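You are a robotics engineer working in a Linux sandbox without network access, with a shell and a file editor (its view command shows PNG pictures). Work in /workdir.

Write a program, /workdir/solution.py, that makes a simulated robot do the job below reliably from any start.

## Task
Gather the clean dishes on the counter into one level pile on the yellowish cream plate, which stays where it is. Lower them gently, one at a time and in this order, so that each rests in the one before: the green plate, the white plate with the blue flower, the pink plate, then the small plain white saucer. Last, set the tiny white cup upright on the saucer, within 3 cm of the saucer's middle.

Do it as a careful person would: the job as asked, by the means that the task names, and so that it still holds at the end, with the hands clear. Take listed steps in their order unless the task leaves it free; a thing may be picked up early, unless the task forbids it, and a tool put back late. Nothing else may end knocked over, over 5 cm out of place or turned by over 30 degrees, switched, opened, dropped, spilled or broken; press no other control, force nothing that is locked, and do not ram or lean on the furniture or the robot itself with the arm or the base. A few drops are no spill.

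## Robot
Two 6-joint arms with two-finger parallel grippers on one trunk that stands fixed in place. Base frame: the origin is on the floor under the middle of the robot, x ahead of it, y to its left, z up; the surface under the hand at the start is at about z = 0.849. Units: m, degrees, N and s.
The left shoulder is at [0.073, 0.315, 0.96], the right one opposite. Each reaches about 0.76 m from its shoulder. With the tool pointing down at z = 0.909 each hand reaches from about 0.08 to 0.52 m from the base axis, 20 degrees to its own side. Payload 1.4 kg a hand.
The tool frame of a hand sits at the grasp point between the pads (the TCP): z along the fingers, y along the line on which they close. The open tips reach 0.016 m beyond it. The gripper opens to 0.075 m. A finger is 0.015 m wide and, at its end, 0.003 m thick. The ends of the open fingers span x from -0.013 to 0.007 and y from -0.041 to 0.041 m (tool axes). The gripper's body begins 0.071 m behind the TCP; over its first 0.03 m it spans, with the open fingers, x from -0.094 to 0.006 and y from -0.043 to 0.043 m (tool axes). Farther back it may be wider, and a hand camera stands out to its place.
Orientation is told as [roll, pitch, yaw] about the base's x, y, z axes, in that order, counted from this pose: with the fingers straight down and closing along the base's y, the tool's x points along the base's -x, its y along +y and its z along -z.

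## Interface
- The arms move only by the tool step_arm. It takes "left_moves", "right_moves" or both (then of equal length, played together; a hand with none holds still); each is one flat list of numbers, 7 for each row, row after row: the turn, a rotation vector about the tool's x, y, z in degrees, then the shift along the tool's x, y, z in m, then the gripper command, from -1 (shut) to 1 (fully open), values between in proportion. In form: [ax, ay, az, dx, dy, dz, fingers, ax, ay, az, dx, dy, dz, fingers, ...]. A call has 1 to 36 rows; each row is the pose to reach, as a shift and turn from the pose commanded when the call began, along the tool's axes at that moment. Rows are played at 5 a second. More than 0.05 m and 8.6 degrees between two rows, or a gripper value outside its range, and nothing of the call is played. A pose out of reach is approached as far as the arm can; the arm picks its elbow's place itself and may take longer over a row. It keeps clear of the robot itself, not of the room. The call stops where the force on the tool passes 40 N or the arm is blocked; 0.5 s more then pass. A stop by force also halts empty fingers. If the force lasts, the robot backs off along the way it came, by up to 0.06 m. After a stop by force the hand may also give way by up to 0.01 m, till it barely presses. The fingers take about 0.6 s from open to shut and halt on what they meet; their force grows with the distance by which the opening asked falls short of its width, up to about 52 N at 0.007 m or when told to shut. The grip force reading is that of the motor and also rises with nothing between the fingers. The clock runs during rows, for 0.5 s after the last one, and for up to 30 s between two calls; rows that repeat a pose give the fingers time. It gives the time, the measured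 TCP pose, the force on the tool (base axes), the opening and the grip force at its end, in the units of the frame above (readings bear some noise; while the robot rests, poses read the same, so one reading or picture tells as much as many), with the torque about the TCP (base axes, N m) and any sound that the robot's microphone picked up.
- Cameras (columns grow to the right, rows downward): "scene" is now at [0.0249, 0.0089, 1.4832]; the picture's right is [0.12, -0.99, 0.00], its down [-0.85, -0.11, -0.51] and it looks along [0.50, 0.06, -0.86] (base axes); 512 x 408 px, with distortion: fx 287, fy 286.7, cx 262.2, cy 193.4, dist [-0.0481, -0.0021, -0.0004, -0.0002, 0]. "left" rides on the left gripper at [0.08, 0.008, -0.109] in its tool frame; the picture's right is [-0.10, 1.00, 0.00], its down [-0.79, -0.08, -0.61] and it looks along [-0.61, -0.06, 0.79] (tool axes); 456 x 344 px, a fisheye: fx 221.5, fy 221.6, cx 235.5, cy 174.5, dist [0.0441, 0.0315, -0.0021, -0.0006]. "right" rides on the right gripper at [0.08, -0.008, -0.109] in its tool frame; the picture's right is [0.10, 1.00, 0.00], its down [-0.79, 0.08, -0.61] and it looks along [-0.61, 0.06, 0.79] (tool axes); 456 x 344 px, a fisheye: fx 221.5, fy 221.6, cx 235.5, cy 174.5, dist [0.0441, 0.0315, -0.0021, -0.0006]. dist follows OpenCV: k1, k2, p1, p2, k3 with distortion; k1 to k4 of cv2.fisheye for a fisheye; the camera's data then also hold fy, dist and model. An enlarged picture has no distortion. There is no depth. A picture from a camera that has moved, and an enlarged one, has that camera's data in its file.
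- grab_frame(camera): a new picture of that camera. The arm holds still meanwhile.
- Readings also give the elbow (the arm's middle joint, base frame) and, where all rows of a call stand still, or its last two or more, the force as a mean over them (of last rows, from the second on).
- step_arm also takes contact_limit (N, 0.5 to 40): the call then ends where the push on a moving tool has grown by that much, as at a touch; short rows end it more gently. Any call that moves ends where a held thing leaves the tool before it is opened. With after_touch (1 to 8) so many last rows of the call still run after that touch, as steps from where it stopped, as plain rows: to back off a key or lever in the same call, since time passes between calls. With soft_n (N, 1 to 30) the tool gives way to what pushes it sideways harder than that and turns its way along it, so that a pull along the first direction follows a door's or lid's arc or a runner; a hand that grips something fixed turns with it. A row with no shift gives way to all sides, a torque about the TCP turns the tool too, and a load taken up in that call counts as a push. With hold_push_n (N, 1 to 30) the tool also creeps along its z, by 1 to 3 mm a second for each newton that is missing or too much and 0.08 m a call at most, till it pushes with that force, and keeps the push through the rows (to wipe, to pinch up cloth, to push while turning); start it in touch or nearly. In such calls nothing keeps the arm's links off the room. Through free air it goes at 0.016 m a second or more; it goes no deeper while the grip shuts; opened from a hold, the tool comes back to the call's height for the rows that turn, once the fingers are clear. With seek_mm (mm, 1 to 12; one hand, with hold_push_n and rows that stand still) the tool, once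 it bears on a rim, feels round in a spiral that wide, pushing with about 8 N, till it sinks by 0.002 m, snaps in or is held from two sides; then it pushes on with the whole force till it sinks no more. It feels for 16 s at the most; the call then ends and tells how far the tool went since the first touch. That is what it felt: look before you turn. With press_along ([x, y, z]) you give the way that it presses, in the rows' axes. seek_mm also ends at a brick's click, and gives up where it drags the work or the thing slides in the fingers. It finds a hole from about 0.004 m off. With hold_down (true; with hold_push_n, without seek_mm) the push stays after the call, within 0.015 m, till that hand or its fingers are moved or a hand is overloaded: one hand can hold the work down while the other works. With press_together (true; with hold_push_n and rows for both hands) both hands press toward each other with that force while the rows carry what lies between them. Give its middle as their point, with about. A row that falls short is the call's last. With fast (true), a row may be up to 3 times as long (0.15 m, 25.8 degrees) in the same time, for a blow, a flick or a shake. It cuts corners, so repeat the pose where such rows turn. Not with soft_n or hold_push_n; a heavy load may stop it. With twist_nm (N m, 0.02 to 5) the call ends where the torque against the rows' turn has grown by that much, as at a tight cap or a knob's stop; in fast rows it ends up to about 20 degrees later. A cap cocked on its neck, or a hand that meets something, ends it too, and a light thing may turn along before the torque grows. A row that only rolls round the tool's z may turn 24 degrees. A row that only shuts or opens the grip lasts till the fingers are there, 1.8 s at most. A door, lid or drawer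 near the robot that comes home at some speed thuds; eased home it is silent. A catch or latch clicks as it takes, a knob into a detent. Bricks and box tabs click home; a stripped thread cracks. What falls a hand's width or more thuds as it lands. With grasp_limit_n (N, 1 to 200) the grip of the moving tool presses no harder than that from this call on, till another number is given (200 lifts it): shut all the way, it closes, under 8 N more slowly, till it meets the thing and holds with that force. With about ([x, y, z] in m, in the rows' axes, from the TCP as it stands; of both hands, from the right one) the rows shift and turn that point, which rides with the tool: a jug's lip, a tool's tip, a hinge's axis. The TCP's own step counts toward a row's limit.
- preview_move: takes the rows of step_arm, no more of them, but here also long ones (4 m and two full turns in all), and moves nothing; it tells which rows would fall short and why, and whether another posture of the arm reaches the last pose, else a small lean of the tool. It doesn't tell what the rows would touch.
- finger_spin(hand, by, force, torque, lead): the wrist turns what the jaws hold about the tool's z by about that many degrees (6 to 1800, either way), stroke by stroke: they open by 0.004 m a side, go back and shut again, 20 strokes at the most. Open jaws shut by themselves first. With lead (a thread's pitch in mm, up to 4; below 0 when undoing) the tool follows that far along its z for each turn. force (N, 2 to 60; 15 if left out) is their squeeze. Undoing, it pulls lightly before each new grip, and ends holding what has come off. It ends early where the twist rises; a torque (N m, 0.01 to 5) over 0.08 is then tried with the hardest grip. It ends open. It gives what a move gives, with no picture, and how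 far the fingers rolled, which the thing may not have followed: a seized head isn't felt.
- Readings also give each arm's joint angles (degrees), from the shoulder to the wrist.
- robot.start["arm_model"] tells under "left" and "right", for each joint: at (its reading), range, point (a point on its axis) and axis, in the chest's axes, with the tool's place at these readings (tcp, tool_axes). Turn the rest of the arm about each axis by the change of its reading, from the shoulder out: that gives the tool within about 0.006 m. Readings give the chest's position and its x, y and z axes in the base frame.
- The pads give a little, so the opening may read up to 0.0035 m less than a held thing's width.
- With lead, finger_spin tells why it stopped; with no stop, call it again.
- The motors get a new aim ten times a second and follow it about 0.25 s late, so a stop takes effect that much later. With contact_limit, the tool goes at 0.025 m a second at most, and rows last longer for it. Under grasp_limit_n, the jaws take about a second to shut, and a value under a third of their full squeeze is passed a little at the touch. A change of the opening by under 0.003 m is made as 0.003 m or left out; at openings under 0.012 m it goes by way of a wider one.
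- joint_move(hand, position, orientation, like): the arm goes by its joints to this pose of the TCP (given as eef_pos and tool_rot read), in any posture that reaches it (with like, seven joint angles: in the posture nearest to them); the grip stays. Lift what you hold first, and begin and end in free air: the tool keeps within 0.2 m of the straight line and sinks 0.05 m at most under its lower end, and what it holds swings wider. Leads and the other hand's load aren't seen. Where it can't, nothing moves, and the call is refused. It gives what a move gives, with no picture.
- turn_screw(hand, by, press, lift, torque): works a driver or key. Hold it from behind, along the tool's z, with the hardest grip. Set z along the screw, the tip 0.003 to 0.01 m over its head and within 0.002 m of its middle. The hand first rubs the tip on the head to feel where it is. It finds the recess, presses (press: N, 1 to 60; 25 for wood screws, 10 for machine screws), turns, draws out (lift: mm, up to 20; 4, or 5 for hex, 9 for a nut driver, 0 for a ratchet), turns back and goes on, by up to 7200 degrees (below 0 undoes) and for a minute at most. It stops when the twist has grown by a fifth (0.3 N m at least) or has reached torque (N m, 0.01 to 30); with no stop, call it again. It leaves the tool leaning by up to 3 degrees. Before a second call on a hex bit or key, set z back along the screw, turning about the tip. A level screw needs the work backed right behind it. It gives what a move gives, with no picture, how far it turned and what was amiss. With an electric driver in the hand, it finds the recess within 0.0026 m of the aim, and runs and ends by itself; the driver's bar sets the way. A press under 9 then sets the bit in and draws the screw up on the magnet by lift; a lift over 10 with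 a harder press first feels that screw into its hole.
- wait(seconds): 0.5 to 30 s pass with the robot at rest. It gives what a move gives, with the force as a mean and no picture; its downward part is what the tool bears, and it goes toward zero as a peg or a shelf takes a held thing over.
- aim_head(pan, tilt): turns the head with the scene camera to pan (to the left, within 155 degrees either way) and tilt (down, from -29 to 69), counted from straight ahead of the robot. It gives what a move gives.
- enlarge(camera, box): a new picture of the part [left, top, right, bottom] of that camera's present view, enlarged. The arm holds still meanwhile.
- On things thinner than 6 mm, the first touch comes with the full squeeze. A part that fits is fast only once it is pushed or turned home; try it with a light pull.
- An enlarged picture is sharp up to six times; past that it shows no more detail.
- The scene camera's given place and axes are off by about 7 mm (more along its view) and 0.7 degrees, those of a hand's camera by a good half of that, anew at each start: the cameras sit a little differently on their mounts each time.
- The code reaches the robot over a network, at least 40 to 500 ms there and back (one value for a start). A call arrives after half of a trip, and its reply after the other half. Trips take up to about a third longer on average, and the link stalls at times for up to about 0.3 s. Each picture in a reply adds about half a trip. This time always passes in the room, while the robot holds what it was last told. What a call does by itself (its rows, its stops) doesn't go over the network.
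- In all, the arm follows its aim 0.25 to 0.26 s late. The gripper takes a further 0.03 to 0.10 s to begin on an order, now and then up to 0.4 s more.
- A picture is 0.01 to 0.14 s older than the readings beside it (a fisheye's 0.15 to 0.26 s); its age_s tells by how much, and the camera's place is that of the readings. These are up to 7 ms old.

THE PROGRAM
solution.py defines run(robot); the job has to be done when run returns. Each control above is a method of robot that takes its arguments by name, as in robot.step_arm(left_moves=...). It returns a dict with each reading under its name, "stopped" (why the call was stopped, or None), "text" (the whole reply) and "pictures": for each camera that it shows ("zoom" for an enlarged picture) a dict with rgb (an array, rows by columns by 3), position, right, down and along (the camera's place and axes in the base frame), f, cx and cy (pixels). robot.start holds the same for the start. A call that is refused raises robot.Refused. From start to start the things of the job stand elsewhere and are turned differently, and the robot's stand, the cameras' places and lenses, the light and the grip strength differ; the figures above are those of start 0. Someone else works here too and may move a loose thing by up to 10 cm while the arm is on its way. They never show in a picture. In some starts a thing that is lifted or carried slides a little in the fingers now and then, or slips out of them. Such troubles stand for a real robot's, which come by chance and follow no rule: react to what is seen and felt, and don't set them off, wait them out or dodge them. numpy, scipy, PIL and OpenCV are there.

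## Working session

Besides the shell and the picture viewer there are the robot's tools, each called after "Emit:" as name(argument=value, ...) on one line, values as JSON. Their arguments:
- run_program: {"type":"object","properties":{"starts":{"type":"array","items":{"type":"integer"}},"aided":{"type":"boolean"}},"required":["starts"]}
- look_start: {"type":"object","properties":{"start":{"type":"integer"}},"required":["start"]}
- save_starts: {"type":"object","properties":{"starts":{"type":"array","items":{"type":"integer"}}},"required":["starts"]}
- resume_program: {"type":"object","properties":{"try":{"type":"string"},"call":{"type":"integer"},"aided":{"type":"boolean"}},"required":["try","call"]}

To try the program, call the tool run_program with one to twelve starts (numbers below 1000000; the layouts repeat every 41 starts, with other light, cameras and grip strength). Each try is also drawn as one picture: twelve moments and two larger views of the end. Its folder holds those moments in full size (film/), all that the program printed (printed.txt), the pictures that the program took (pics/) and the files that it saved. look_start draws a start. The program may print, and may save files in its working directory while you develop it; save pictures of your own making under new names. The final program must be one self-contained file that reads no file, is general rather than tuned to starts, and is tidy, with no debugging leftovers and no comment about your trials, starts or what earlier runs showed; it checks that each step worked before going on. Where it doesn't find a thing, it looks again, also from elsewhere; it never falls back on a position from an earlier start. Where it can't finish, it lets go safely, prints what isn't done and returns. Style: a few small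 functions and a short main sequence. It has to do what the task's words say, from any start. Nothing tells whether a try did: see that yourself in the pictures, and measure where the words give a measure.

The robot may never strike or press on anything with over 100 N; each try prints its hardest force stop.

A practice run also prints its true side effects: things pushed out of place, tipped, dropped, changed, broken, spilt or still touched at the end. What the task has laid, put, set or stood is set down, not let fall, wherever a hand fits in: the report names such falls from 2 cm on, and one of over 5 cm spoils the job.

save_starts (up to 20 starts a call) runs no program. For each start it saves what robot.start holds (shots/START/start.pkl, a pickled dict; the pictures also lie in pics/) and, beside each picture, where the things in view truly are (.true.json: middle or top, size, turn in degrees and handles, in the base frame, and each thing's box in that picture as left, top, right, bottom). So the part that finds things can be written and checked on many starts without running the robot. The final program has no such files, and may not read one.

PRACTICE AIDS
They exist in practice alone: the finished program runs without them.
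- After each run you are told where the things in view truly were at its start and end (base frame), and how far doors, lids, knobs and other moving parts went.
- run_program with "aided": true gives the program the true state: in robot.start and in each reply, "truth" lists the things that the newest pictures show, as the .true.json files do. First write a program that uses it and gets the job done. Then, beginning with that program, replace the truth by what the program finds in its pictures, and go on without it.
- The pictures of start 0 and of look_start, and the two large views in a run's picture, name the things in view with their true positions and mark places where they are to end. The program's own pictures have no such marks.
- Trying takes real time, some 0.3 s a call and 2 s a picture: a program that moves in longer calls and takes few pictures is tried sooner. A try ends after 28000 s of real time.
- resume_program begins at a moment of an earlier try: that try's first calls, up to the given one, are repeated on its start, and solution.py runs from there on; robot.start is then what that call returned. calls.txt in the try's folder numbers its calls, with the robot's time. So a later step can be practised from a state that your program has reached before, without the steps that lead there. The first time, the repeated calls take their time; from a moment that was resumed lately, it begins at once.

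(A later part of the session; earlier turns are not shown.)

```bash
cd /workdir && grep -v "^ *$" runs/025_start229/printed.txt | sed -n '/^lower_dish saucer/,$p' | cut -c1-230; echo; grep -v "^ *$" runs/025_start28/printed.txt | sed -n '/^plan cup/,$p' | cut -c1-200 | head -42
```

```text
lower_dish saucer  [call 208, t 181]
   #75 find r72 S at [476.6 152.9 972.2] n [-0.7  0.9] d [-5.3  3.4  2.9] seen 0.92 x1 dt 0.019  T: lim 475 151 962 t1 | mel 479 147 877 t1 | mel 477 149 872 t0 | mel 475 148 866 t1 | mel 477 150 861 t0
      left at [420.  157.1 910.5] err [ 3.4 -1.4  5.4] pitch 40.1 w 0.0023 F [1. 1. 1.]
   #76 find r72 S at [485.  148.8 921.6] n [ 4.2 -0.3] d [-0.2  0.5 -1.1] seen 0.91 x1 dt 0.019  T: lim 482 147 911 t4 | mel 479 147 877 t1 | mel 477 149 872 t0 | mel 475 148 866 t1 | mel 477 150 861 t0
      left at [416.8 157.8 889.6] err [ 0.1 -0.1 -1.5] pitch 40.9 w 0.0023 F [1. 1. 0.]
   #77 find r72 S at [481.9 149.5 900.3] n [ 5.  -0.8] d [-0.   0.   0.5] seen 0.91 x1 dt 0.018  T: lim 479 148 889 t5 | mel 479 147 877 t1 | mel 477 149 872 t0 | mel 475 148 866 t1 | mel 477 150 861 t0
      left at [417.9 157.5 884.9] err [ 1.1 -0.3  1.5] pitch 40.3 w 0.0023 F [-0.  0.  1.]
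   #78 peek before fingers T: lim 480 148 886 t4 | mel 479 147 877 t1 | mel 477 149 872 t0 | mel 475 148 866 t1 | mel 477 150 861 t0
      fingers 0.040 -> 0.0398 at [400.6 159.4 912.9] [call 219]
   #79 peek after fingers T: lim 482 147 882 t1 | mel 479 147 877 t1 | mel 477 149 872 t0 | mel 475 148 866 t1 | mel 477 150 861 t0
   #80 find r24 S at [693.5  22.3 873.5] n [0.3 0. ] d [ 0.3 -0.  -0.3] seen 0.92 x1 dt 0.012  T: cus 691 19 861 t0
shortfall saucer pink plate  [call 225, t 198]
   #81 find r72 S at [484.3 148.4 892.3] n [-0.9  0.8] d [ 2.5 -1.1  3. ] seen 0.95 x1 dt 0.017  T: lim 482 147 882 t1 | mel 479 147 877 t1 | mel 477 149 872 t0 | mel 475 148 866 t1 | mel 477 150 861 t0
   #82 find r97 S at [479.8 148.3 886.7] n [-1.1  0.2] d [-2.  -1.2  2.4] seen 0.86 x1 dt 0.054  T: lim 482 147 882 t1 | mel 479 147 877 t1 | mel 477 149 872 t0 | mel 475 148 866 t1 | mel 477 150 861 t0
    SHIFT [-4.5 -0.1 -0. ]
stack   [call 229, t 198]
shortfall cup saucer  [call 229, t 198]
   #83 find r24 S at [693.2  22.3 873.8] n [ 0.5 -0. ] d [-0.3  0.   0.3] seen 0.93 x1 dt 0.012  T: cus 691 19 861 t0
   #84 find r72 S at [484.  148.4 892.6] n [-0.8  0.8] d [-0.3 -0.1  0.3] seen 0.94 x1 dt 0.016  T: lim 482 147 882 t1 | mel 479 147 877 t1 | mel 477 149 872 t0 | mel 475 148 866 t1 | mel 477 150 861 t0
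    SHIFT [-209.2  126.1    0. ]
plan cup  [call 233, t 198]
    ('left', Pinch(way=-15, pitch=48, side=-1), Pinch(way=-15, pitch=57, side=-1))
pick cup  [call 234, t 198]
      left at [620.6  41.2 935.5] err [ 2.5 -1.2 -0.2] pitch 48.2 w 0.0257 F [1. 0. 2.]
   #85 find r24 H at [691.5  24.4 849.9] n [ 4.2 -0.9] d [ -1.8   2.1 -23.9] seen 0.95 x13  T: cus 691 19 861 t0
      left at [637.3  37.6 886.7] err [-1.8 -1.  -4. ] pitch 52.2 w 0.0257 F [-7.  1. -1.]
   #86 find r24 H at [696.5  26.9 851.9] n [ 4.9 -0.7] d [5.1 2.5 2. ] seen 0.85 x1  T: cus 691 19 861 t0
      left at [648.7  38.7 886.7] err [ 0.5 -0.2  0.4] pitch 52.4 w 0.0257 F [-5.  2. -0.]
   #87 find r24 H at [696.8  26.2 853. ] n [ 4.8 -0.6] d [ 2.2 -0.1 -0.5] seen 0.89 x1  T: cus 691 19 861 t0
      left at [654.4  36.6 877.3] err [-0.8 -0.2 -1.6] pitch 52.6 w 0.0257 F [-6.  1. -0.]
      left at [660.9  34.7 873.9] err [ 0.4 -0.7  2.2] pitch 52.0 w 0.0257 F [-1.  0.  1.]
      left at [666.6  33.8 862.2] err [ 0.1  0.1 -1.5] pitch 52.3 w 0.0257 F [ 1. -0.  1.]
      left at [670.9  32.5 859.6] err [-0.2  0.   2.1] pitch 52.2 w 0.0257 F [-6.  3.  1.]
   #88 peek before fingers T: cus 691 19 861 t0
      fingers 0.000 -> 0.0043 at [671.4  32.4 860.1] [call 251]
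   #89 peek after fingers T: cus 688 21 864 t14
carry   [call 252, t 218]
      left at [660.6  37.7 938.1] err [-10.8   5.3   4. ] pitch 51.9 w 0.0043 F [ 1. -1. -1.]
      left at [460.5 154.8 970.1] err [ 2.  -0.4  6. ] pitch 56.5 w 0.0043 F [ 2. -1.  1.]
lower_cup   [call 257, t 228]
   #90 find r24 H at [492.  153.2 960.8] n [-3.7  2.8] d [ 8.   4.8 -3. ] seen 0.72 x1  T: cus 482 145 972 t10 | lim 463 160 882 t1 | mel 475 149 877 t1 | mel 477 149 872 t0 | mel 475 148 866 t1 | mel 477 150 861 t0
   #91 find r72 H at [461.3 165.4 876.2] n [ 4.4 -0.6] d [-22.8  17.1  -2.6] seen 0.98 x4  T: cus 482 145 972 t10 | lim 463 160 882 t1 | mel 475 149 877 t1 | mel 477 149 872 t0 | mel 475 148 866 t1 | mel 477 150 861 t0
      left at [432.8 165.7 911. ] err [-0.2 -0.5  0.1] pitch 65.1 w 0.0043 F [-1. -1.  1.]
   #92 find r24 H at [457.5 162.3 902.4] n [4.8 1.8] d [-5.1 -2.3  5.2] seen 0.74 x1  T: cus 454 156 907 t2 | lim 463 160 882 t1 | mel 475 149 877 t1 | mel 477 149 872 t0 | mel 475 148 866 t1 | mel 477 150 861 t0
   #93 find r72 H at [464.5 165.6 875.9] n [ 5.3 -0.4] d [ 3.3  0.2 -0.2] seen 0.86 x1  T: cus 454 156 907 t2 | lim 463 160 882 t1 | mel 475 149 877 t1 | mel 477 149 872 t0 | mel 475 148 866 t1 | mel 477 150 861 t0
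      left at [441.9 168.5 889.7] err [ 1.7 -0.3  1.8] pitch 65.5 w 0.0043 F [-0. -0.  3.]
   #94 peek before fingers T: cus 464 160 886 t0 | lim 463 160 882 t1 | mel 475 149 877 t1 | mel 477 149 872 t0 | mel 475 148 866 t1 | mel 477 150 861 t0
      fingers 0.020 -> 0.0203 at [441.5 168.5 888.4] [call 269]
   #95 peek after fingers T: cus 464 160 885 t1 | lim 463 160 882 t1 | mel 476 149 877 t1 | mel 477 149 872 t0 | mel 475 148 866 t1 | mel 477 150 861 t0
shortfall cup saucer  [call 274, t 246]
   #96 find r24 S at [465.5 162.  895.3] n [0.9 0.2] d [-18.5  13.7  -2.3] seen 0.92 x4 dt 0.014  T: cus 462 160 885 t1 | lim 463 160 882 t1 | mel 476 149 877 t1 | mel 477 149 872 t0 | mel 475 148 866 t1 | mel 477 150 861 t0
   #97 find r72 S at [465.6 161.9 891.9] n [0.5 0. ] d [-18.4  13.5  -0.7] seen 0.96 x1 dt 0.017  T: cus 462 160 885 t1 | lim 463 160 882 t1 | mel 476 149 877 t1 | mel 477 149 872 t0 | mel 475 148 866 t1 | mel 477 150 861 t0
    SHIFT [ 0.1 -0.1 -0. ]
Done: the dishes are piled and the cup stands on the saucer.
SUMMARY Done: the dishes are piled and the cup stands on the saucer.

plan cup  [call 232, t 191]
    ('right', Pinch(way=15, pitch=55, side=1), Pinch(way=40, pitch=57, side=1))
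pick cup  [call 233, t 191]
      right at [ 581.8 -144.4  942.7] err [-0.1 -0.6  7. ] pitch 55.4 w 0.0264 F [ 1. -0.  1.]
   #85 find r24 H at [ 660.  -113.5  899.9] n [-4.9  0.5] d [ 3.7 10.3 25.9] seen 0.72 x15  T: cus 655 -122 861 t0
      right at [ 602.  -127.1  929.5] err [-4.7 -0.5 -6.2] pitch 51.6 w 0.0264 F [-6. -1.  0.]
   #86 find r24 H at [ 656.9 -111.6  900.5] n [-6.4 -0.5] d [-3.1  2.   0.6] seen 0.89 x1  T: cus 655 -122 861 t0
      right at [ 616.4 -123.7  929.2] err [4.5 0.2 2.1] pitch 49.7 w 0.0264 F [-2. -1.  0.]
   #87 find r24 H at [ 656.5 -111.5  899.9] n [-6.6 -0.7] d [-2.4  0.7  0.9] seen 0.92 x1  T: cus 655 -122 861 t0
      right at [ 615.9 -122.3  920.3] err [-1.3  0.   1.2] pitch 50.3 w 0.0264 F [-3. -2.  1.]
      right at [ 619.4 -120.8  906.3] err [-3.4  0.3 -5.8] pitch 51.0 w 0.0264 F [-5. -1.  0.]
back_off   [call 246, t 206]
The cup: the fingers are not in line with its rim
shortfall cup saucer  [call 250, t 213]
   #88 find r24 S at [ 656.  -123.8  874.4] n [ 0.6 -0.1] d [-0.3 -0.   0.4] seen 0.93 x1 dt 0.015  T: cus 655 -122 861 t0
   #89 find r72 S at [409.2  43.  892.6] n [ 0.4 -0.9] d [ 0.  -0.  -0.1] seen 0.95 x1 dt 0.010  T: lim 406 43 882 t1 | mel 403 44 877 t1 | mel 403 50 871 t3 | mel 404 47 866 t1 | mel 404 43 861 t0
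    SHIFT [-246.8  166.8    0. ]
plan cup  [call 254, t 213]
    ('right', Pinch(way=20, pitch=55, side=-1), Pinch(way=50, pitch=57, side=-1))
pick cup  [call 255, t 213]
      right at [ 585.4 -149.1  946.2] err [ 1.8  1.1 10. ] pitch 55.4 w 0.0264 F [1. 0. 2.]
   #90 find r24 H at [ 658.7 -108.9  903.4] n [-8.3 -2.3] d [ 2.7 14.9 29. ] seen 0.92 x38  T: cus 655 -122 861 t0
      right at [ 604.5 -130.8  933.9] err [-0.3 -2.7 -1.4] pitch 46.5 w 0.0264 F [-1. -1.  2.]
   #91 find r24 H at [ 652.4 -106.2  904.1] n [-6.8 -2. ] d [-6.2  2.7  0.7] seen 0.93 x1  T: cus 655 -122 861 t0
      right at [ 602.4 -124.4  922.9] err [-3.4 -2.3 -5. ] pitch 47.3 w 0.0264 F [-4. -2. -0.]
   #92 find r24 H at [ 651.2 -106.4  904.1] n [-6.8 -2.1] d [-2.  -1.2  0.9] seen 0.92 x1  T: cus 655 -122 861 t0
      right at [ 613.8 -119.7  922.5] err [2.6 0.2 2. ] pitch 46.1 w 0.0264 F [-3. -1. -0.]
      right at [ 615.  -118.7  913.4] err [-2.1 -0.9 -0.6] pitch 46.4 w 0.0264 F [-3. -1.  0.]
      right at [ 625.9 -114.2  909. ] err [2.2 1.3 2.4] pitch 45.9 w 0.0264 F [-6. -2. -1.]
      right at [ 627.3 -112.9  899.2] err [-1.5  0.9 -1.7] pitch 46.7 w 0.0264 F [-4. -2.  0.]
   #93 peek before fingers T: cus 655 -122 861 t0
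      fingers 0.000 -> 0.0040 at [ 627.4 -112.7  900. ] [call 272]
   #94 peek after fingers T: cus 656 -118 865 t12
carry   [call 273, t 232]
      right at [ 627.1 -113.3  969. ] err [-0.3 -0.6  0.9] pitch 47.0 w 0.0040 F [-1. -1. -3.]
      right at [ 391.7   21.5 1000.2] err [-0.4 -1.2  2.1] pitch 56.8 w 0.0040 F [ 0. -1.  1.]
lower_cup   [call 278, t 242]
   #95 find r24 H at [ 404.1   42.  1000. ] n [-9.6  1.4] d [-5.  -0.9  2.3] seen 0.75 x1  T: cus 415 16 963 t8 | lim 406 43 882 t1 | mel 403 44 877 t1 | mel 403 50 871 t3 | mel 404 47 866 t1 | mel 40
   #96 find r72 H at [403.9  74.9 921. ] n [-5.4 -7.1] d [-5.3 31.9  8.3] seen 0.73 x3  T: cus 415 16 963 t8 | lim 406 43 882 t1 | mel 403 44 877 t1 | mel 403 50 871 t3 | mel 404 47 866 t1 | mel 404 4
      right at [389.2  52.4 940.6] err [-0.6  0.8  0.8] pitch 51.8 w 0.0040 F [1. 1. 2.]
   #97 find r24 H at [401.   73.5 942.1] n [-5.3 -7.6] d [-0.3  0.5 -0.6] seen 0.76 x1  T: cus 411 49 904 t2 | lim 406 43 882 t1 | mel 403 44 877 t1 | mel 403 50 871 t3 | mel 404 47 866 t1 | mel 404 4
   #98 find r72 H at [398.5  68.6 918.6] n [-5.1 -6.5] d [-5.4 -6.3 -2.4] seen 0.70 x1  T: cus 411 49 904 t2 | lim 406 43 882 t1 | mel 403 44 877 t1 | mel 403 50 871 t3 | mel 404 47 866 t1 | mel 404 4
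```

```bash
cd /workdir; ls; cat build.sh; wc -l src/*.py
```

```text
__pycache__
build.sh
e1.py
e2.py
exp.sh
exp2lib.py
explib.py
feas.py
fing0.py
fing1.py
fit0.py
fric.py
kin.py
kin0.py
mont.py
old
pics
runs
shots
showl.py
showlog.py
solution.py
src
start0
t_armerr.py
t_blk.py
t_choice.py
t_cupshots.py
t_far.py
t_first.py
t_fit.py
t_fric.py
t_hook.py
t_hover.py
t_land.py
t_lift.py
t_lim.py
t_merit.py
t_peep.py
t_plan.py
t_r8.py
t_rect.py
t_repick.py
t_s8.py
t_survey.py
t_tip.py
t_top.py
v
vis0.py
#!/bin/bash
cd /workdir
if [ "$1" = final ]; then cat src/[a-e]_*.py > solution.py; else cat src/[a-e]_*.py src/z_debug.py > solution.py; fi
python3 -m py_compile solution.py
  106 src/a_head.py
  240 src/b_vision.py
  152 src/c_arm.py
  155 src/d_plan.py
  230 src/e_main.py
   18 src/x_cup.py
   29 src/x_exp.py
   36 src/x_fric.py
   22 src/x_lift.py
   15 src/x_rake.py
  118 src/z_debug.py
 1121 total
```

```bash
cd /workdir; cat src/a_head.py src/b_vision.py
```

```text
"""Pile the dishes on the cream plate, then set the cup on the saucer.

Every dish is pinched by its rim, with one finger under it and one over it. Dishes are
measured by fitting a circle to the rim: in the hand camera to pick them up, and in the
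scene camera to lower them onto the pile and to check how they have come to rest.
"""
from contextlib import suppress
from dataclasses import dataclass, field, replace
from itertools import product

import cv2
import numpy as np
from scipy.ndimage import gaussian_filter, map_coordinates, maximum_filter, uniform_filter1d
from scipy.spatial.transform import Rotation

COUNTER = 0.849
UP = np.array([0.0, 0.0, 1.0])
NAMES = ("cream plate", "green plate", "white plate", "pink plate", "saucer", "cup")


@dataclass(frozen=True)
class Shape:
    radius: float   # of the rim, inside its coloured line
    height: float   # of the rim over the foot
    wall: float     # slope of the wall, degrees
    bite: float     # how far the fingertips go down the wall
    opening: float  # of the fingers on the way in
    pitches: tuple  # of the fingers under the horizontal when picking, best first
    glide: float    # steepest slope of their way in, degrees
    lowest: float   # height of the lower fingertip over the foot at its end
    lean: float     # of the dish away from the hand when it is let go, degrees
    seat: float     # height of its rim over the rim below at that moment


PLATE = Shape(0.0970, 0.0225, 23, 0.021, 0.030, (27,), 16, 0.009, 6, 0.014)
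SAUCER = Shape(0.0725, 0.0245, 30, 0.020, 0.030, (33, 29, 25, 22), 20, 0.009, 5, 0.010)
PILED_SAUCER = replace(SAUCER, bite=0.014, pitches=(42,), glide=42)
CUP = Shape(0.0241, 0.0230, 57, 0.013, 0.026, (55, 48, 42, 36, 31, 27, 24, 21), 55, 0.004, 0, 0.003)


class Trouble(Exception):
    """A step did not work out."""


class OutOfReach(Trouble):
    """The fingers can't get to a dish."""


def unit(v):
    return v / np.linalg.norm(v, axis=-1, keepdims=True)


def flat(v):
    return v * [1, 1, 0]


def heading(degrees):
    return np.array([np.cos(np.radians(degrees)), np.sin(np.radians(degrees)), 0.0])


def bearing(v):
    return np.degrees(np.arctan2(v[1], v[0]))


def swing(a, b):
    """The shortest rotation that takes direction a to direction b."""
    return Rotation.align_vectors([b], [a])[0].as_matrix()


@dataclass
class Rim:
    """A dish's rim as a circle in space."""
    centre: np.ndarray
    normal: np.ndarray
    radius: float

    def points(self, count=96):
        turn = np.linspace(0, 2 * np.pi, count, endpoint=False)
        circle = np.c_[np.cos(turn), np.sin(turn), 0 * turn]
        return self.centre + self.radius * circle @ swing(UP, self.normal).T

    def plus(self, shift):
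        return Rim(self.centre + shift, self.normal, self.radius)

    def nudged(self, step):
        """Shifted by step[:3] and leaned by step[3:] toward x and y."""
        lean = swing(UP, self.normal) @ [step[3], step[4], 0]
        return Rim(self.centre + step[:3], unit(self.normal + lean), self.radius)

    def tilt(self):
        return np.degrees(np.arccos(np.clip(self.normal[2], -1, 1)))


def apart(a, b):
    """The distance between two rims' middles, seen from above."""
    return np.linalg.norm(flat(a.centre - b.centre))


@dataclass
class Dish:
    name: str
    shape: Shape
    rim: Rim
    tint: np.ndarray
    tried: list = field(default_factory=list)


# ---------------------------------------------------------------- seeing

class View:
    """A picture with its camera model, corrected by a shift along its axes and a turn."""

    def __init__(self, picture, mount=np.zeros(3), turn=np.eye(3)):
        self.data = picture
        self.axes = np.array([picture["right"], picture["down"], picture["along"]]) @ turn.T
        self.position = picture["position"] + mount @ self.axes
        self.colour = gaussian_filter(np.log(picture["rgb"] + 10.0), (0.8, 0.8, 0))
        self.size = np.array(self.colour.shape[1::-1])

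    def project(self, points):
        d = self.data
        x, y, z = np.moveaxis((points - self.position) @ self.axes.T, -1, 0)
        k = d.get("dist", np.zeros(4))
        if d.get("model") == "fisheye":
            off_axis = np.hypot(x, y) + 1e-9
            angle = np.arctan2(off_axis, z)
            scale = angle * np.polyval([*k[3::-1], 1], angle ** 2) / off_axis
        else:
            scale = np.polyval([k[1], k[0], 1], np.minimum((x * x + y * y) / z ** 2, 3)) / z
        return np.stack([d["f"] * x * scale + d["cx"], d.get("fy", d["f"]) * y * scale + d["cy"]], -1)

    def colour_at(self, pixels):
        where = [pixels[..., 1], pixels[..., 0]]
        return np.stack([map_coordinates(self.colour[..., k], where, order=1, mode="nearest")
                         for k in range(3)], -1)

    def outline(self, rim):
        """A rim's pixels, their outward normals, and the pixels to a metre there."""
        pixels = self.project(rim.points())
        normals = unit((np.roll(pixels, -1, 0) - np.roll(pixels, 1, 0))[:, ::-1] * [1, -1])
        normals *= np.sign(np.sum((pixels - pixels.mean(0)) * normals))
        return pixels, normals, self.data["f"] / np.linalg.norm(rim.centre - self.position)

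    def tint(self, rim):
        """The colour of a dish's wall, as red over green and blue over green in log units."""
        wall = Rim(rim.centre - 0.004 * rim.normal, rim.normal, 0.88 * rim.radius)
        colour = self.colour_at(self.project(wall.points()))
        return np.median(colour[:, [0, 2]] - colour[:, [1]], 0)


def rim_edges(view, pixels, normals, span):
    """Per normal, the offset of the first change of colour from the inside out, or NaN."""
    offsets = np.arange(-span, span, 0.25)
    line = pixels[:, None] + offsets[:, None] * normals[:, None]
    side = 1.5 * normals[:, None, ::-1] * [1, -1]
    colour = sum(view.colour_at(line + k * side) for k in (-1, 0, 1)) / 3
    change = np.pad(np.abs(colour[:, :-8] - colour[:, 8:]).max(-1), ((0, 0), (4, 4)))
    least = np.maximum(0.07, 0.2 * change.max(1))[:, None]
    peaks = (change == maximum_filter(change, (1, 9))) & (change > least)
    return np.where(peaks.any(1), offsets[peaks.argmax(1)], np.nan)


def consensus(slopes, offsets, tolerance):
    """The smallest linear step that explains the most offsets, and the share that it explains."""
    def solve(rows):
        across = np.swapaxes(slopes[rows], -1, -2)
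        return np.linalg.solve(across @ slopes[rows] + 0.3 * np.eye(5), across @ offsets[rows][..., None])[..., 0]

    def misses(steps):
        return np.nan_to_num(np.abs(steps @ slopes.T - offsets) / tolerance, nan=9)

    steps = solve(np.random.default_rng(0).choice(np.flatnonzero(np.isfinite(offsets)), (1000, 5)))
    step = steps[(np.minimum(misses(steps), 1).sum(1) + 0.5 * (steps ** 2).sum(1)).argmin()]
    for _ in range(3):
        step = solve(np.flatnonzero(misses(step) < 1))
    return step, np.mean(misses(step) < 1)


def fit_rim(view, rim, slack):
    """Fit a rim that lies within about slack of the guess; also tells what share of it is seen."""
    spread = np.array([slack, slack, slack, 0.1, 0.1])
    for span in np.geomspace(max(1.5 * slack * view.outline(rim)[2], 6), 3, 5):
        pixels, normals, _ = view.outline(rim)
        offsets = rim_edges(view, pixels, normals, span)
        if np.isfinite(offsets).mean() < 0.2:
            return rim, 0.0
        slopes = np.stack([np.sum((view.project(rim.nudged(s).points()) - pixels) * normals, 1)
                           for s in np.diag(spread / 100)], 1) * 100
        step, seen = consensus(slopes, offsets, max(1.2, span / 10))
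        rim = rim.nudged(step * spread)
        if seen < 0.2:
            break
    return rim, seen


def find_rim(view, guess, reach, tint, least):
    """The best-seen rim (of this tint) within about reach of the guess, or None if too little is seen."""
    slack = min(reach, 0.003 + 0.08 * guess.radius)
    steps = 1.5 * slack * np.arange(-int(reach / slack / 1.5), int(reach / slack / 1.5) + 1)
    across = swing(UP, unit(guess.centre - view.position))
    best, most = None, least
    for shift in sorted(product(steps, steps, [0]), key=np.linalg.norm):
        rim, seen = fit_rim(view, guess.plus(across @ shift), slack)
        # A flat view fits as well to the rim's mirror image, which would be seen from below.
        back = unit(view.position - rim.centre)
        rim.normal = rim.normal - 2 * min(rim.normal @ back, 0) * back
        likely = (np.linalg.norm(rim.centre - guess.centre) < reach + 0.03
                  and rim.normal @ guess.normal > 0.85 and rim.normal @ back > 0.08)
        if likely and seen > most and (tint is None or np.linalg.norm(view.tint(rim) - tint) < 0.07):
            best, most = rim, seen
        if most > 0.7:
            break
    return best


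def unmoved(then, now, rim):
    """Whether a partly hidden rim is where it was: an eighth of it looks the same in both views."""
    pixels, normals, scale = now.outline(rim)
    line = pixels[:, None] + np.linspace(-0.006, 0.006, 25)[:, None] * scale * normals[:, None]
    profiles = [view.colour_at(line).mean(-1) for view in (then, now)]
    a, b = (unit(profile - profile.mean(1, keepdims=True) + 1e-6) for profile in profiles)
    return uniform_filter1d(np.sum(a * b, 1), len(pixels) // 8, mode="wrap").max() > 0.75


def bright_discs(view, shape):
    """The likeliest places on the counter for a dish of this shape, best first."""
    cell = 0.003
    xs, ys = np.arange(0.15, 1.05, cell), np.arange(-0.9, 0.9, cell)
    grid = np.stack(np.meshgrid(xs, ys, [COUNTER + shape.height], indexing="ij"), -1)[:, :, 0]
    blue = view.colour_at(view.project(grid))[..., 2].astype(np.float32)

    def shifted(offset):
        move = np.float32([[1, 0, -offset[1] / cell], [0, 1, -offset[0] / cell]])
        return cv2.warpAffine(blue, move, blue.shape[::-1], borderMode=cv2.BORDER_REPLICATE)

    ways = [heading(a) for a in range(0, 360, 10)]
    inner, outer = shape.radius - 0.007, shape.radius + (0.016 if shape is CUP else 0.009)
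    contrast = np.tanh([(shifted(inner * w) - shifted(outer * w)) / 0.3 for w in ways]).clip(0)
    score = gaussian_filter(contrast.mean(0) - 0.3 * contrast.std(0), 1)
    score *= (np.abs(grid[..., 0] - 0.62) < 0.33) & (np.abs(grid[..., 1]) < 0.76)
    peaks = np.argwhere((score == maximum_filter(score, 21)) & (score > 0.2))
    return [Rim(grid[i, j], UP, shape.radius) for i, j in peaks[np.argsort(-score[tuple(peaks.T)])][:8]]


FINGER_OUTLINE = np.array([[0.006, 0.050, -0.023], [0.0055, 0.0455, -0.0105], [0.0055, 0.040, 0.016],
                           [0.005, 0.0375, 0.015], [-0.0047, 0.0375, 0.0153], [-0.017, 0.0375, 0.002]])


def mount_error(shots):
    """How far a hand camera sits off its nominal place, from (view, pose) shots of open fingers."""
    pieces = zip(FINGER_OUTLINE, FINGER_OUTLINE[1:], (4, 8, 1, 3, 7))
    edge = np.concatenate([np.linspace(*piece, endpoint=False) for piece in pieces] + [FINGER_OUTLINE[-1:]])

    def contrast(shifts, view, pose):
        edges = pose.tcp + np.stack([edge, edge * [1, -1, 1]]) @ pose.axes.T
        normals = unit(np.diff(view.project(edges), axis=1)[..., ::-1] * [1, -1])
        pixels = view.project((edges[:, 1:] + edges[:, :-1]) / 2 - (shifts @ view.axes)[:, None, None])
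        change = np.linalg.norm(view.colour_at(pixels + normals) - view.colour_at(pixels - normals), axis=-1)
        return np.sqrt(change.clip(0, 1)).mean((1, 2))

    best = np.zeros(3)
    for steps in (np.linspace(-0.012, 0.012, 25), np.linspace(-0.0015, 0.0015, 11)):
        shifts = best + np.array(list(product(steps, repeat=3)))
        best = shifts[sum(contrast(shifts, *shot) for shot in shots).argmax()]
    return best


class Camera:
    def __init__(self, robot, name):
        self.robot, self.name = robot, name
        self.mount, self.turn, self.view = np.zeros(3), np.eye(3), None

    def look(self):
        self.view = View(self.robot.grab_frame(camera=self.name)["pictures"][self.name], self.mount, self.turn)
        return self.view

    def close_up(self, rim, margin):
        """A view of the rim and its surroundings, enlarged if they are small in the last picture."""
        pixels = self.view.project(Rim(rim.centre, rim.normal, rim.radius + margin).points())
        low, high = np.maximum(pixels.min(0), 0), np.minimum(pixels.max(0), self.view.size - 1)
        if max(high - low) > 200 or min(high - low) < 8:
            return self.view
        reply = self.robot.enlarge(camera=self.name, box=[int(v) for v in (*low, *high)])
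        return View(reply["pictures"]["zoom"], self.mount, self.turn)

    def find(self, guess, reach, tint=None, least=0.5):
        return find_rim(self.close_up(guess, reach + 0.012), guess, reach, tint, least)


class Scene(Camera):
    """The camera on the head."""

    def __init__(self, robot):
        super().__init__(robot, "scene")
        self.ahead = self.aim = tuple(robot.start["head pan, tilt"])

    def glances(self):
        """Fresh views: ahead first, then with the head turned to either side."""
        pan, tilt = self.ahead
        for aim in (self.ahead, (pan + 20, 52), (pan - 20, 52)):
            if aim != self.aim:
                self.aim = aim
                self.robot.aim_head(pan=aim[0], tilt=aim[1])
                self.robot.wait(seconds=0.5)
            yield self.look()

    def survey(self):
        """All dishes in the order of the pile, told apart by size and colour."""
        found = {PLATE: [], SAUCER: [], CUP: []}
        wanted = {PLATE: 4, SAUCER: 1, CUP: 1}
        for view in self.glances():
            for shape, dishes in found.items():
                for guess in bright_discs(view, shape):
                    others = [dish.rim for dish in sum(found.values(), [])]
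                    if len(dishes) < wanted[shape] and all(apart(guess, rim) > rim.radius for rim in others):
                        rim = self.find(guess, 0.012, least=0.65)
                        if rim and rim.tilt() < 10:
                            dishes.append(Dish("", shape, rim, view.tint(rim)))
            if sum(map(len, found.values())) == len(NAMES):
                green, *pale, pink = sorted(found[PLATE], key=lambda plate: plate.tint[0])
                cream, white = sorted(pale, key=lambda plate: plate.tint[1])
                return self.calibrated([cream, green, white, pink, *found[SAUCER], *found[CUP]])
        raise Trouble("not all dishes are in sight")

    def calibrated(self, dishes):
        """Name the dishes and correct the camera so that they lie level on the counter."""
        self.turn = swing(unit(sum(dish.rim.normal for dish in dishes[:5])), UP)
        eye, along = self.view.position, self.view.axes[2]
        centres = [eye + self.turn @ (dish.rim.centre - eye) for dish in dishes]
        sink = np.median([COUNTER + dish.shape.height - centre[2] for dish, centre in zip(dishes, centres)])
        self.mount = sink / along[2] * UP
        for dish, name, centre in zip(dishes, NAMES, centres):
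            dish.name, dish.rim = name, Rim(centre + sink / along[2] * along, UP, dish.shape.radius)
        return dishes

    def locate(self, dish):
        """Find a dish anew, where it was or anywhere else; tells whether it is to be seen."""
        for view in self.glances():
            rim = self.find(dish.rim, 0.04, dish.tint)
            for guess in [] if rim else bright_discs(view, dish.shape):
                rim = rim or self.find(guess, 0.02, dish.tint, least=0.65)
            if rim:
                dish.rim = rim
                return True
        return False
```

```bash
cd /workdir; cat src/c_arm.py src/d_plan.py
```

```text
# ---------------------------------------------------------------- moving

SIDES = {"left": 1, "right": -1}
TOOL_DOWN = np.diag([-1.0, 1.0, -1.0])
JOINT_RANGE = np.array([[-148, 173], [-88, 118], [2, 175], [-88, 88], [2, 178], [-118, 118]])
UPPER_ARM, FOREARM, FOREARM_KINK, WRIST = 0.264, 0.2522, 13.76, 0.0738
WRIST_TO_TCP = np.array([0.044, 0.0, 0.1664])
FINGERTIP, WIDE_OPEN = 0.016, 0.075


@dataclass
class Pose:
    tcp: np.ndarray
    axes: np.ndarray

    def plus(self, shift):
        return Pose(self.tcp + shift, self.axes)

    def toward(self, other, share):
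        turn = Rotation.from_matrix(other.axes @ self.axes.T).as_rotvec()
        return Pose(self.tcp + share * (other.tcp - self.tcp),
                    Rotation.from_rotvec(share * turn).as_matrix() @ self.axes)


def tool_axes(way, pitch, side):
    """Fingers toward a heading, pitched down; the camera left (1), below (0) or right (-1)."""
    return Rotation.from_euler("ZYZ", [way, 90 + pitch, 90 * side], degrees=True).as_matrix()


def shoulder(hand):
    return np.array([0.06, 0.3 * SIDES[hand], 0.96])


def span(hand, rim):
    """How far a dish is from a shoulder, seen from above."""
    return np.linalg.norm(flat(rim.centre - shoulder(hand)))


def solve_arm(hand, pose):
    """The joint angles for a pose and the places of elbow and wrist, or None if out of reach."""
    wrist = pose.tcp - pose.axes @ WRIST_TO_TCP - shoulder(hand)
    out = unit(flat(wrist))
    lean, bend, roll = Rotation.from_matrix(np.array([out, np.cross(UP, out), UP]) @ pose.axes).as_euler("YXZ")
    reach, rise = wrist @ out - 0.02 - WRIST * np.sin(lean), wrist[2] - WRIST * np.cos(lean)
    cosine = (reach ** 2 + rise ** 2 - UPPER_ARM ** 2 - FOREARM ** 2) / (2 * UPPER_ARM * FOREARM)
    if abs(cosine) > 1:
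        return None
    fold = np.arccos(cosine)
    lift = np.arctan2(reach, rise) - np.arctan2(FOREARM * np.sin(fold), UPPER_ARM + FOREARM * cosine)
    links = np.array([(0.02 + UPPER_ARM * np.sin(lift)) * out + UPPER_ARM * np.cos(lift) * UP,
                      (0.02 + reach) * out + rise * UP, wrist]) + shoulder(hand)
    lift, fold, lean, bend, roll = np.degrees([lift, fold, lean, bend, roll])
    mirror, elbow = -SIDES[hand], fold + FOREARM_KINK
    angles = [mirror * bearing(out), lift, elbow, lean - lift - elbow, 90 + mirror * bend, mirror * roll]
    return np.array(angles), links


def reaches(hand, pose):
    """Whether the arm gets to a pose with its elbow still bent; a straight arm shakes."""
    solved = solve_arm(hand, pose)
    return solved is not None and solved[0][2] > 30


def within_reach(hand, pose):
    """The pose, drawn toward the shoulder as far as need be."""
    while not reaches(hand, pose):
        pose = pose.plus(0.001 * unit(shoulder(hand) - pose.tcp))
    return pose


class Arm:
    def __init__(self, robot, hand):
        self.robot, self.hand = robot, hand
        self.camera, self.opening, self.side = Camera(robot, hand), WIDE_OPEN, 0
        self.read(robot.start)

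    def read(self, reply):
        turn = Rotation.from_euler("xyz", reply[self.hand + "_tool_rot"], degrees=True)
        self.pose = Pose(np.array(reply[self.hand + "_eef_pos"]), turn.as_matrix() @ TOOL_DOWN)
        self.width = reply[self.hand + "_grip_width"]

    def command(self, control, **arguments):
        try:
            reply = control(**arguments)
        except self.robot.Refused as refusal:
            raise Trouble(refusal)
        self.read(reply)
        if reply["stopped"]:
            raise Trouble(reply["stopped"])

    def holds(self):
        """Whether the fingers are shut on the wall of one dish."""
        return self.opening == 0 and 0.0007 < self.width < 0.007

    def follow(self, steps):
        """Play (pose, opening) steps, each taken as a difference from the pose that is read."""
        rows = []
        for pose, self.opening in steps:
            turn = Rotation.from_matrix(self.pose.axes.T @ pose.axes).as_rotvec(degrees=True)
            rows += [*turn, *self.pose.axes.T @ (pose.tcp - self.pose.tcp), 2 * self.opening / WIDE_OPEN - 1]
        self.command(self.robot.step_arm, **{self.hand + "_moves": [float(v) for v in rows]})

    def move(self, goal, stride=0.02):
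        goal = within_reach(self.hand, goal)
        turn = np.degrees(Rotation.from_matrix(self.pose.axes.T @ goal.axes).magnitude())
        count = int(min(max(np.linalg.norm(goal.tcp - self.pose.tcp) / stride, turn / 5) + 1, 35))
        self.follow([(self.pose.toward(goal, min(k / count, 1)), self.opening) for k in range(1, count + 2)])

    def settle(self, goal, stride=0.02, tries=3):
        """Move, then make up for what the soft joints lag behind."""
        self.move(goal, stride)
        for _ in range(tries - 1):
            if np.linalg.norm(goal.tcp - self.pose.tcp) > 0.0015:
                self.move(goal, stride)

    def fingers(self, opening):
        self.follow([(self.pose, opening)] * 4)

    def jump(self, goal):
        """Go through free air by the joints."""
        goal = within_reach(self.hand, goal)
        angles = np.insert(solve_arm(self.hand, goal)[0], 2, 0)
        turn = Rotation.from_matrix(goal.axes @ TOOL_DOWN).as_euler("xyz", degrees=True)
        self.command(self.robot.joint_move, hand=self.hand, position=goal.tcp.tolist(),
                     orientation=turn.tolist(), like=angles.tolist())

    def draw_in(self, way, side, height=0.12):
        """Fold up over the counter's front, facing this way."""
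        self.side = side
        self.jump(Pose(shoulder(self.hand) + 0.32 * heading(way) + height * UP, tool_axes(way, 5, side)))

    def reach_out(self, goal, side):
        """Come down to a pose from above."""
        self.draw_in(bearing(goal.tcp - shoulder(self.hand)), side)
        self.jump(goal.plus(0.06 * UP))
        self.move(goal)

    def park(self):
        """Rise and fold away to the side, out of the scene camera's sight."""
        if self.pose.tcp[2] < COUNTER + 0.12:
            self.move(self.pose.plus((COUNTER + 0.14 - self.pose.tcp[2]) * UP))
        if self.side:
            self.draw_in(bearing(self.pose.tcp - shoulder(self.hand)), self.side)
        self.draw_in(50 * SIDES[self.hand], 0, 0.07)

    def wake(self):
        """Leave the start pose and calibrate the hand camera on the open fingers."""
        first = View(self.robot.start["pictures"][self.hand]), self.pose
        self.park()
        self.camera.mount = mount_error([first, (self.camera.look(), self.pose)])


# ---------------------------------------------------------------- planning

@dataclass
class Pinch:
    """How a hand takes a rim: the fingers' heading and pitch, and the camera's side."""
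    way: float
    pitch: float
    side: int

    def frame(self, rim):
        """Unit vectors inward, along the fingers and toward the upper finger, and the tool's axes."""
        level = swing(UP, rim.normal)
        axes = level @ tool_axes(self.way, self.pitch, self.side)
        return level @ heading(self.way), axes[:, 2], self.side * axes[:, 1], axes

    def wall_point(self, rim, shape):
        """Where the lower fingertip meets the dish's underside."""
        inward, wall = self.frame(rim)[0], np.radians(shape.wall)
        return (rim.centre + (shape.bite * np.cos(wall) - rim.radius - 0.002) * inward
                - (shape.bite * np.sin(wall) + 0.003) * rim.normal)

    def around(self, rim, shape):
        """The open fingers astride the rim, as evenly as the room under the dish allows."""
        inward, along, upper, axes = self.frame(rim)
        wall = self.wall_point(rim, shape)
        even = shape.opening / 2 - (rim.centre - rim.radius * inward - wall) @ upper
        room = (shape.height + (wall - rim.centre) @ rim.normal - shape.lowest) / (upper @ rim.normal)
        return Pose(wall + (shape.opening / 2 - min(even, room)) * upper - FINGERTIP * along, axes)

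    def before(self, rim, shape, ahead):
        """On the glide onto the rim, with the fingertips about this far from it."""
        glide = Pinch(self.way, min(self.pitch, shape.glide), self.side).frame(rim)[1]
        return self.around(rim, shape).plus(-(shape.bite + ahead) * glide)

    def lookout(self, rim, shape):
        """From here the hand camera sees the whole dish."""
        return self.around(rim, shape).plus(0.06 * UP - (0.045 + 0.3 * rim.radius) * heading(self.way))

    def holding(self, rim, shape):
        """The shut fingers on the rim, the dish's wall lying along them."""
        held = Pinch(self.way, shape.wall, self.side)
        _, along, upper, axes = held.frame(rim)
        return Pose(held.wall_point(rim, shape) + 0.0015 * upper - FINGERTIP * along, axes)


def seat(shape, below, way):
    """Where a dish's rim is when the fingers let go of it over the rim below."""
    normal = unit(UP + np.tan(np.radians(shape.lean)) * heading(way))
    return Rim(below.centre + shape.seat * UP, normal, shape.radius)


# The lower fingertip's way out from under a rim: back and up in mm, added pitch, opening in mm.
SLIP_OUT = [(0, -4, 0, 12), (0, -4, 0, 12), (2, -6, 6, 17), (4, -6, 12, 23), (6, -6, 18, 29), (8, -5, 24, 35),
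            (11, -5, 29, 40), (16, -4, 29, 40), (21, -2, 29, 40), (26, 0, 29, 40), (32, 4, 29, 40), (42, 12, 29, 40)]


def slip_out(pose):
    """Steps that steepen the lower finger, so that the dish slides off it and is not dragged along."""
    ahead, side = unit(flat(pose.axes[:, 2])), np.sign(pose.axes[2, 1])
    tip = pose.tcp + pose.axes @ [0, -side * 0.0015, FINGERTIP]
    # A hand that reads steeper than it lies is higher than it reads, and swings forward as it steepens.
    drift = (np.degrees(np.arcsin(-pose.axes[2, 2])) - 32.5) / 30
    steps = []
    for back, up, pitch, opening in SLIP_OUT:
        axes = Rotation.from_rotvec(pitch * np.cross(UP, ahead), degrees=True).as_matrix() @ pose.axes
        place = tip + (up * UP - (back + drift * pitch) * ahead) / 1000 + axes @ [0, side * opening / 2000, -FINGERTIP]
        steps.append((Pose(place, axes), opening / 1000))
    return steps


# Points on the half-open hand's outside, from sections (z, least x, greatest x, half width) in the tool frame.
HAND = np.array([(x, y, z) for z, x0, x1, half in [
    (0.016, -0.005, 0.006, 0.018), (-0.02, -0.035, 0.006, 0.028), (-0.055, -0.07, 0.006, 0.044),
    (-0.075, -0.094, 0.006, 0.048), (-0.1, -0.094, 0.006, 0.045), (-0.14, -0.08, -0.01, 0.033),
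    (-0.18, -0.09, 0.0, 0.045), (-0.11, 0.03, 0.1, 0.022)] for x in np.linspace(x0, x1, 4) for y in (-half, half)])


def ease(hand, poses, obstacles=()):
    """From 1 (ample) down to below 0: the room in the joints and to other dishes in these poses."""
    worst = 1.0
    for pose in poses:
        solved = solve_arm(hand, pose)
        if solved is None:
            return -9.0
        angles = solved[0]
        room = min(*(angles - JOINT_RANGE[:, 0]), *(JOINT_RANGE[:, 1] - angles), 0.7 * (angles[2] - FOREARM_KINK))
        worst = min(worst, (room - 3) / 12)
        points = pose.tcp + HAND @ pose.axes.T
        for rim in obstacles:
            beside = np.linalg.norm(flat(points - rim.centre), axis=1) - rim.radius
            over = (points - rim.centre) @ rim.normal + np.clip(-0.4 * beside, 0, 0.02)
            worst = min(worst, (np.maximum(beside, 1.5 * over).min() - 0.008) / 0.025)
    return worst


def strain(hand, pose):
    """A cost for a wrist bent sideways and an arm stretched out, where it sags under a load."""
    bend, stretch = abs(solve_arm(hand, pose)[0][4] - 90), np.linalg.norm(pose.tcp - shoulder(hand))
    return bend / 300 + 0.6 * max(stretch, 0.4) + max(stretch - 0.62, 0)


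def hidden(hand, pose, rim, eye):
    """The share of a rim that the arm hides from the eye."""
    elbow, wrist, last = solve_arm(hand, pose)[1]
    balls = np.r_[np.linspace(elbow, wrist, 6), np.linspace(last, pose.tcp - 0.07 * pose.axes[:, 2], 4)] - eye
    sights = unit(rim.points(24) - eye)
    return np.mean(np.linalg.norm(np.cross(sights[:, None], balls), axis=-1).min(1) < 0.055)


def takes(hand, side, dish, obstacles):
    """The pinches that can pick a dish up, as (merit, pinch, pose)."""
    for way, pitch in product(range(-120, 121, 5), dish.shape.pitches):
        pinch = Pinch(way, pitch, side)
        grip, lookout = pinch.around(dish.rim, dish.shape), pinch.lookout(dish.rim, dish.shape)
        room = ease(hand, [lookout.plus(0.06 * UP), lookout, pinch.before(dish.rim, dish.shape, 0.03),
                           grip, grip.plus(0.06 * UP)], obstacles)
        if room > 0 and dish.rim.normal @ heading(way) > -0.06:
            yield room - strain(hand, grip) - 0.025 * (dish.shape.pitches[0] - pitch), pinch, grip


def puts(hand, side, shape, below, obstacles, eye):
    """The pinches that can put a dish down on the rim below, as (merit, pinch, pose)."""
    for way in range(-120, 121, 5):
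        pinch, goal = Pinch(way, shape.wall, side), seat(shape, below, way)
        grip = pinch.holding(goal, shape)
        free = grip.plus(-0.04 * grip.axes[:, 2]) if shape is CUP else slip_out(grip)[-1][0]
        room = ease(hand, [grip, grip.plus(0.075 * UP), free, free.plus(0.07 * UP)], obstacles)
        if room > 0:
            yield room - strain(hand, grip) - (shape is not CUP) * hidden(hand, grip, goal, eye), pinch, grip


def plan(hands, dish, below, others, eye):
    """The hand and its pinches at the dish and at the pile that leave the most room; untried ones first."""
    obstacles = others if dish.shape is PILED_SAUCER else others + [below]
    options = [(a + b - abs(take.way - put.way) / 600 - 0.15 * dish.tried.count((hand, side)),
                hand, take, put, start, end)
               for hand, side in product(hands, (1, -1))
               for (a, take, start), (b, put, end) in product(takes(hand, side, dish, obstacles),
                                                              puts(hand, side, dish.shape, below, others, eye))]
    for _, hand, take, put, start, end in sorted(options, key=lambda option: -option[0]):
        if ease(hand, [start.toward(end, share).plus(0.04 * UP) for share in np.linspace(0, 1, 7)]) > 0.1:
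            dish.tried.append((hand, take.side))
            return hand, take, put
    raise OutOfReach("no hand reaches it")


def flattened(hand, take, rim, shape):
    """The pinch, made as much flatter as it takes to reach this rim."""
    for pitch in shape.pitches[shape.pitches.index(take.pitch):]:
        pinch = replace(take, pitch=pitch)
        if reaches(hand, pinch.around(rim, shape)):
            return pinch
    raise OutOfReach("it is too far off")
```

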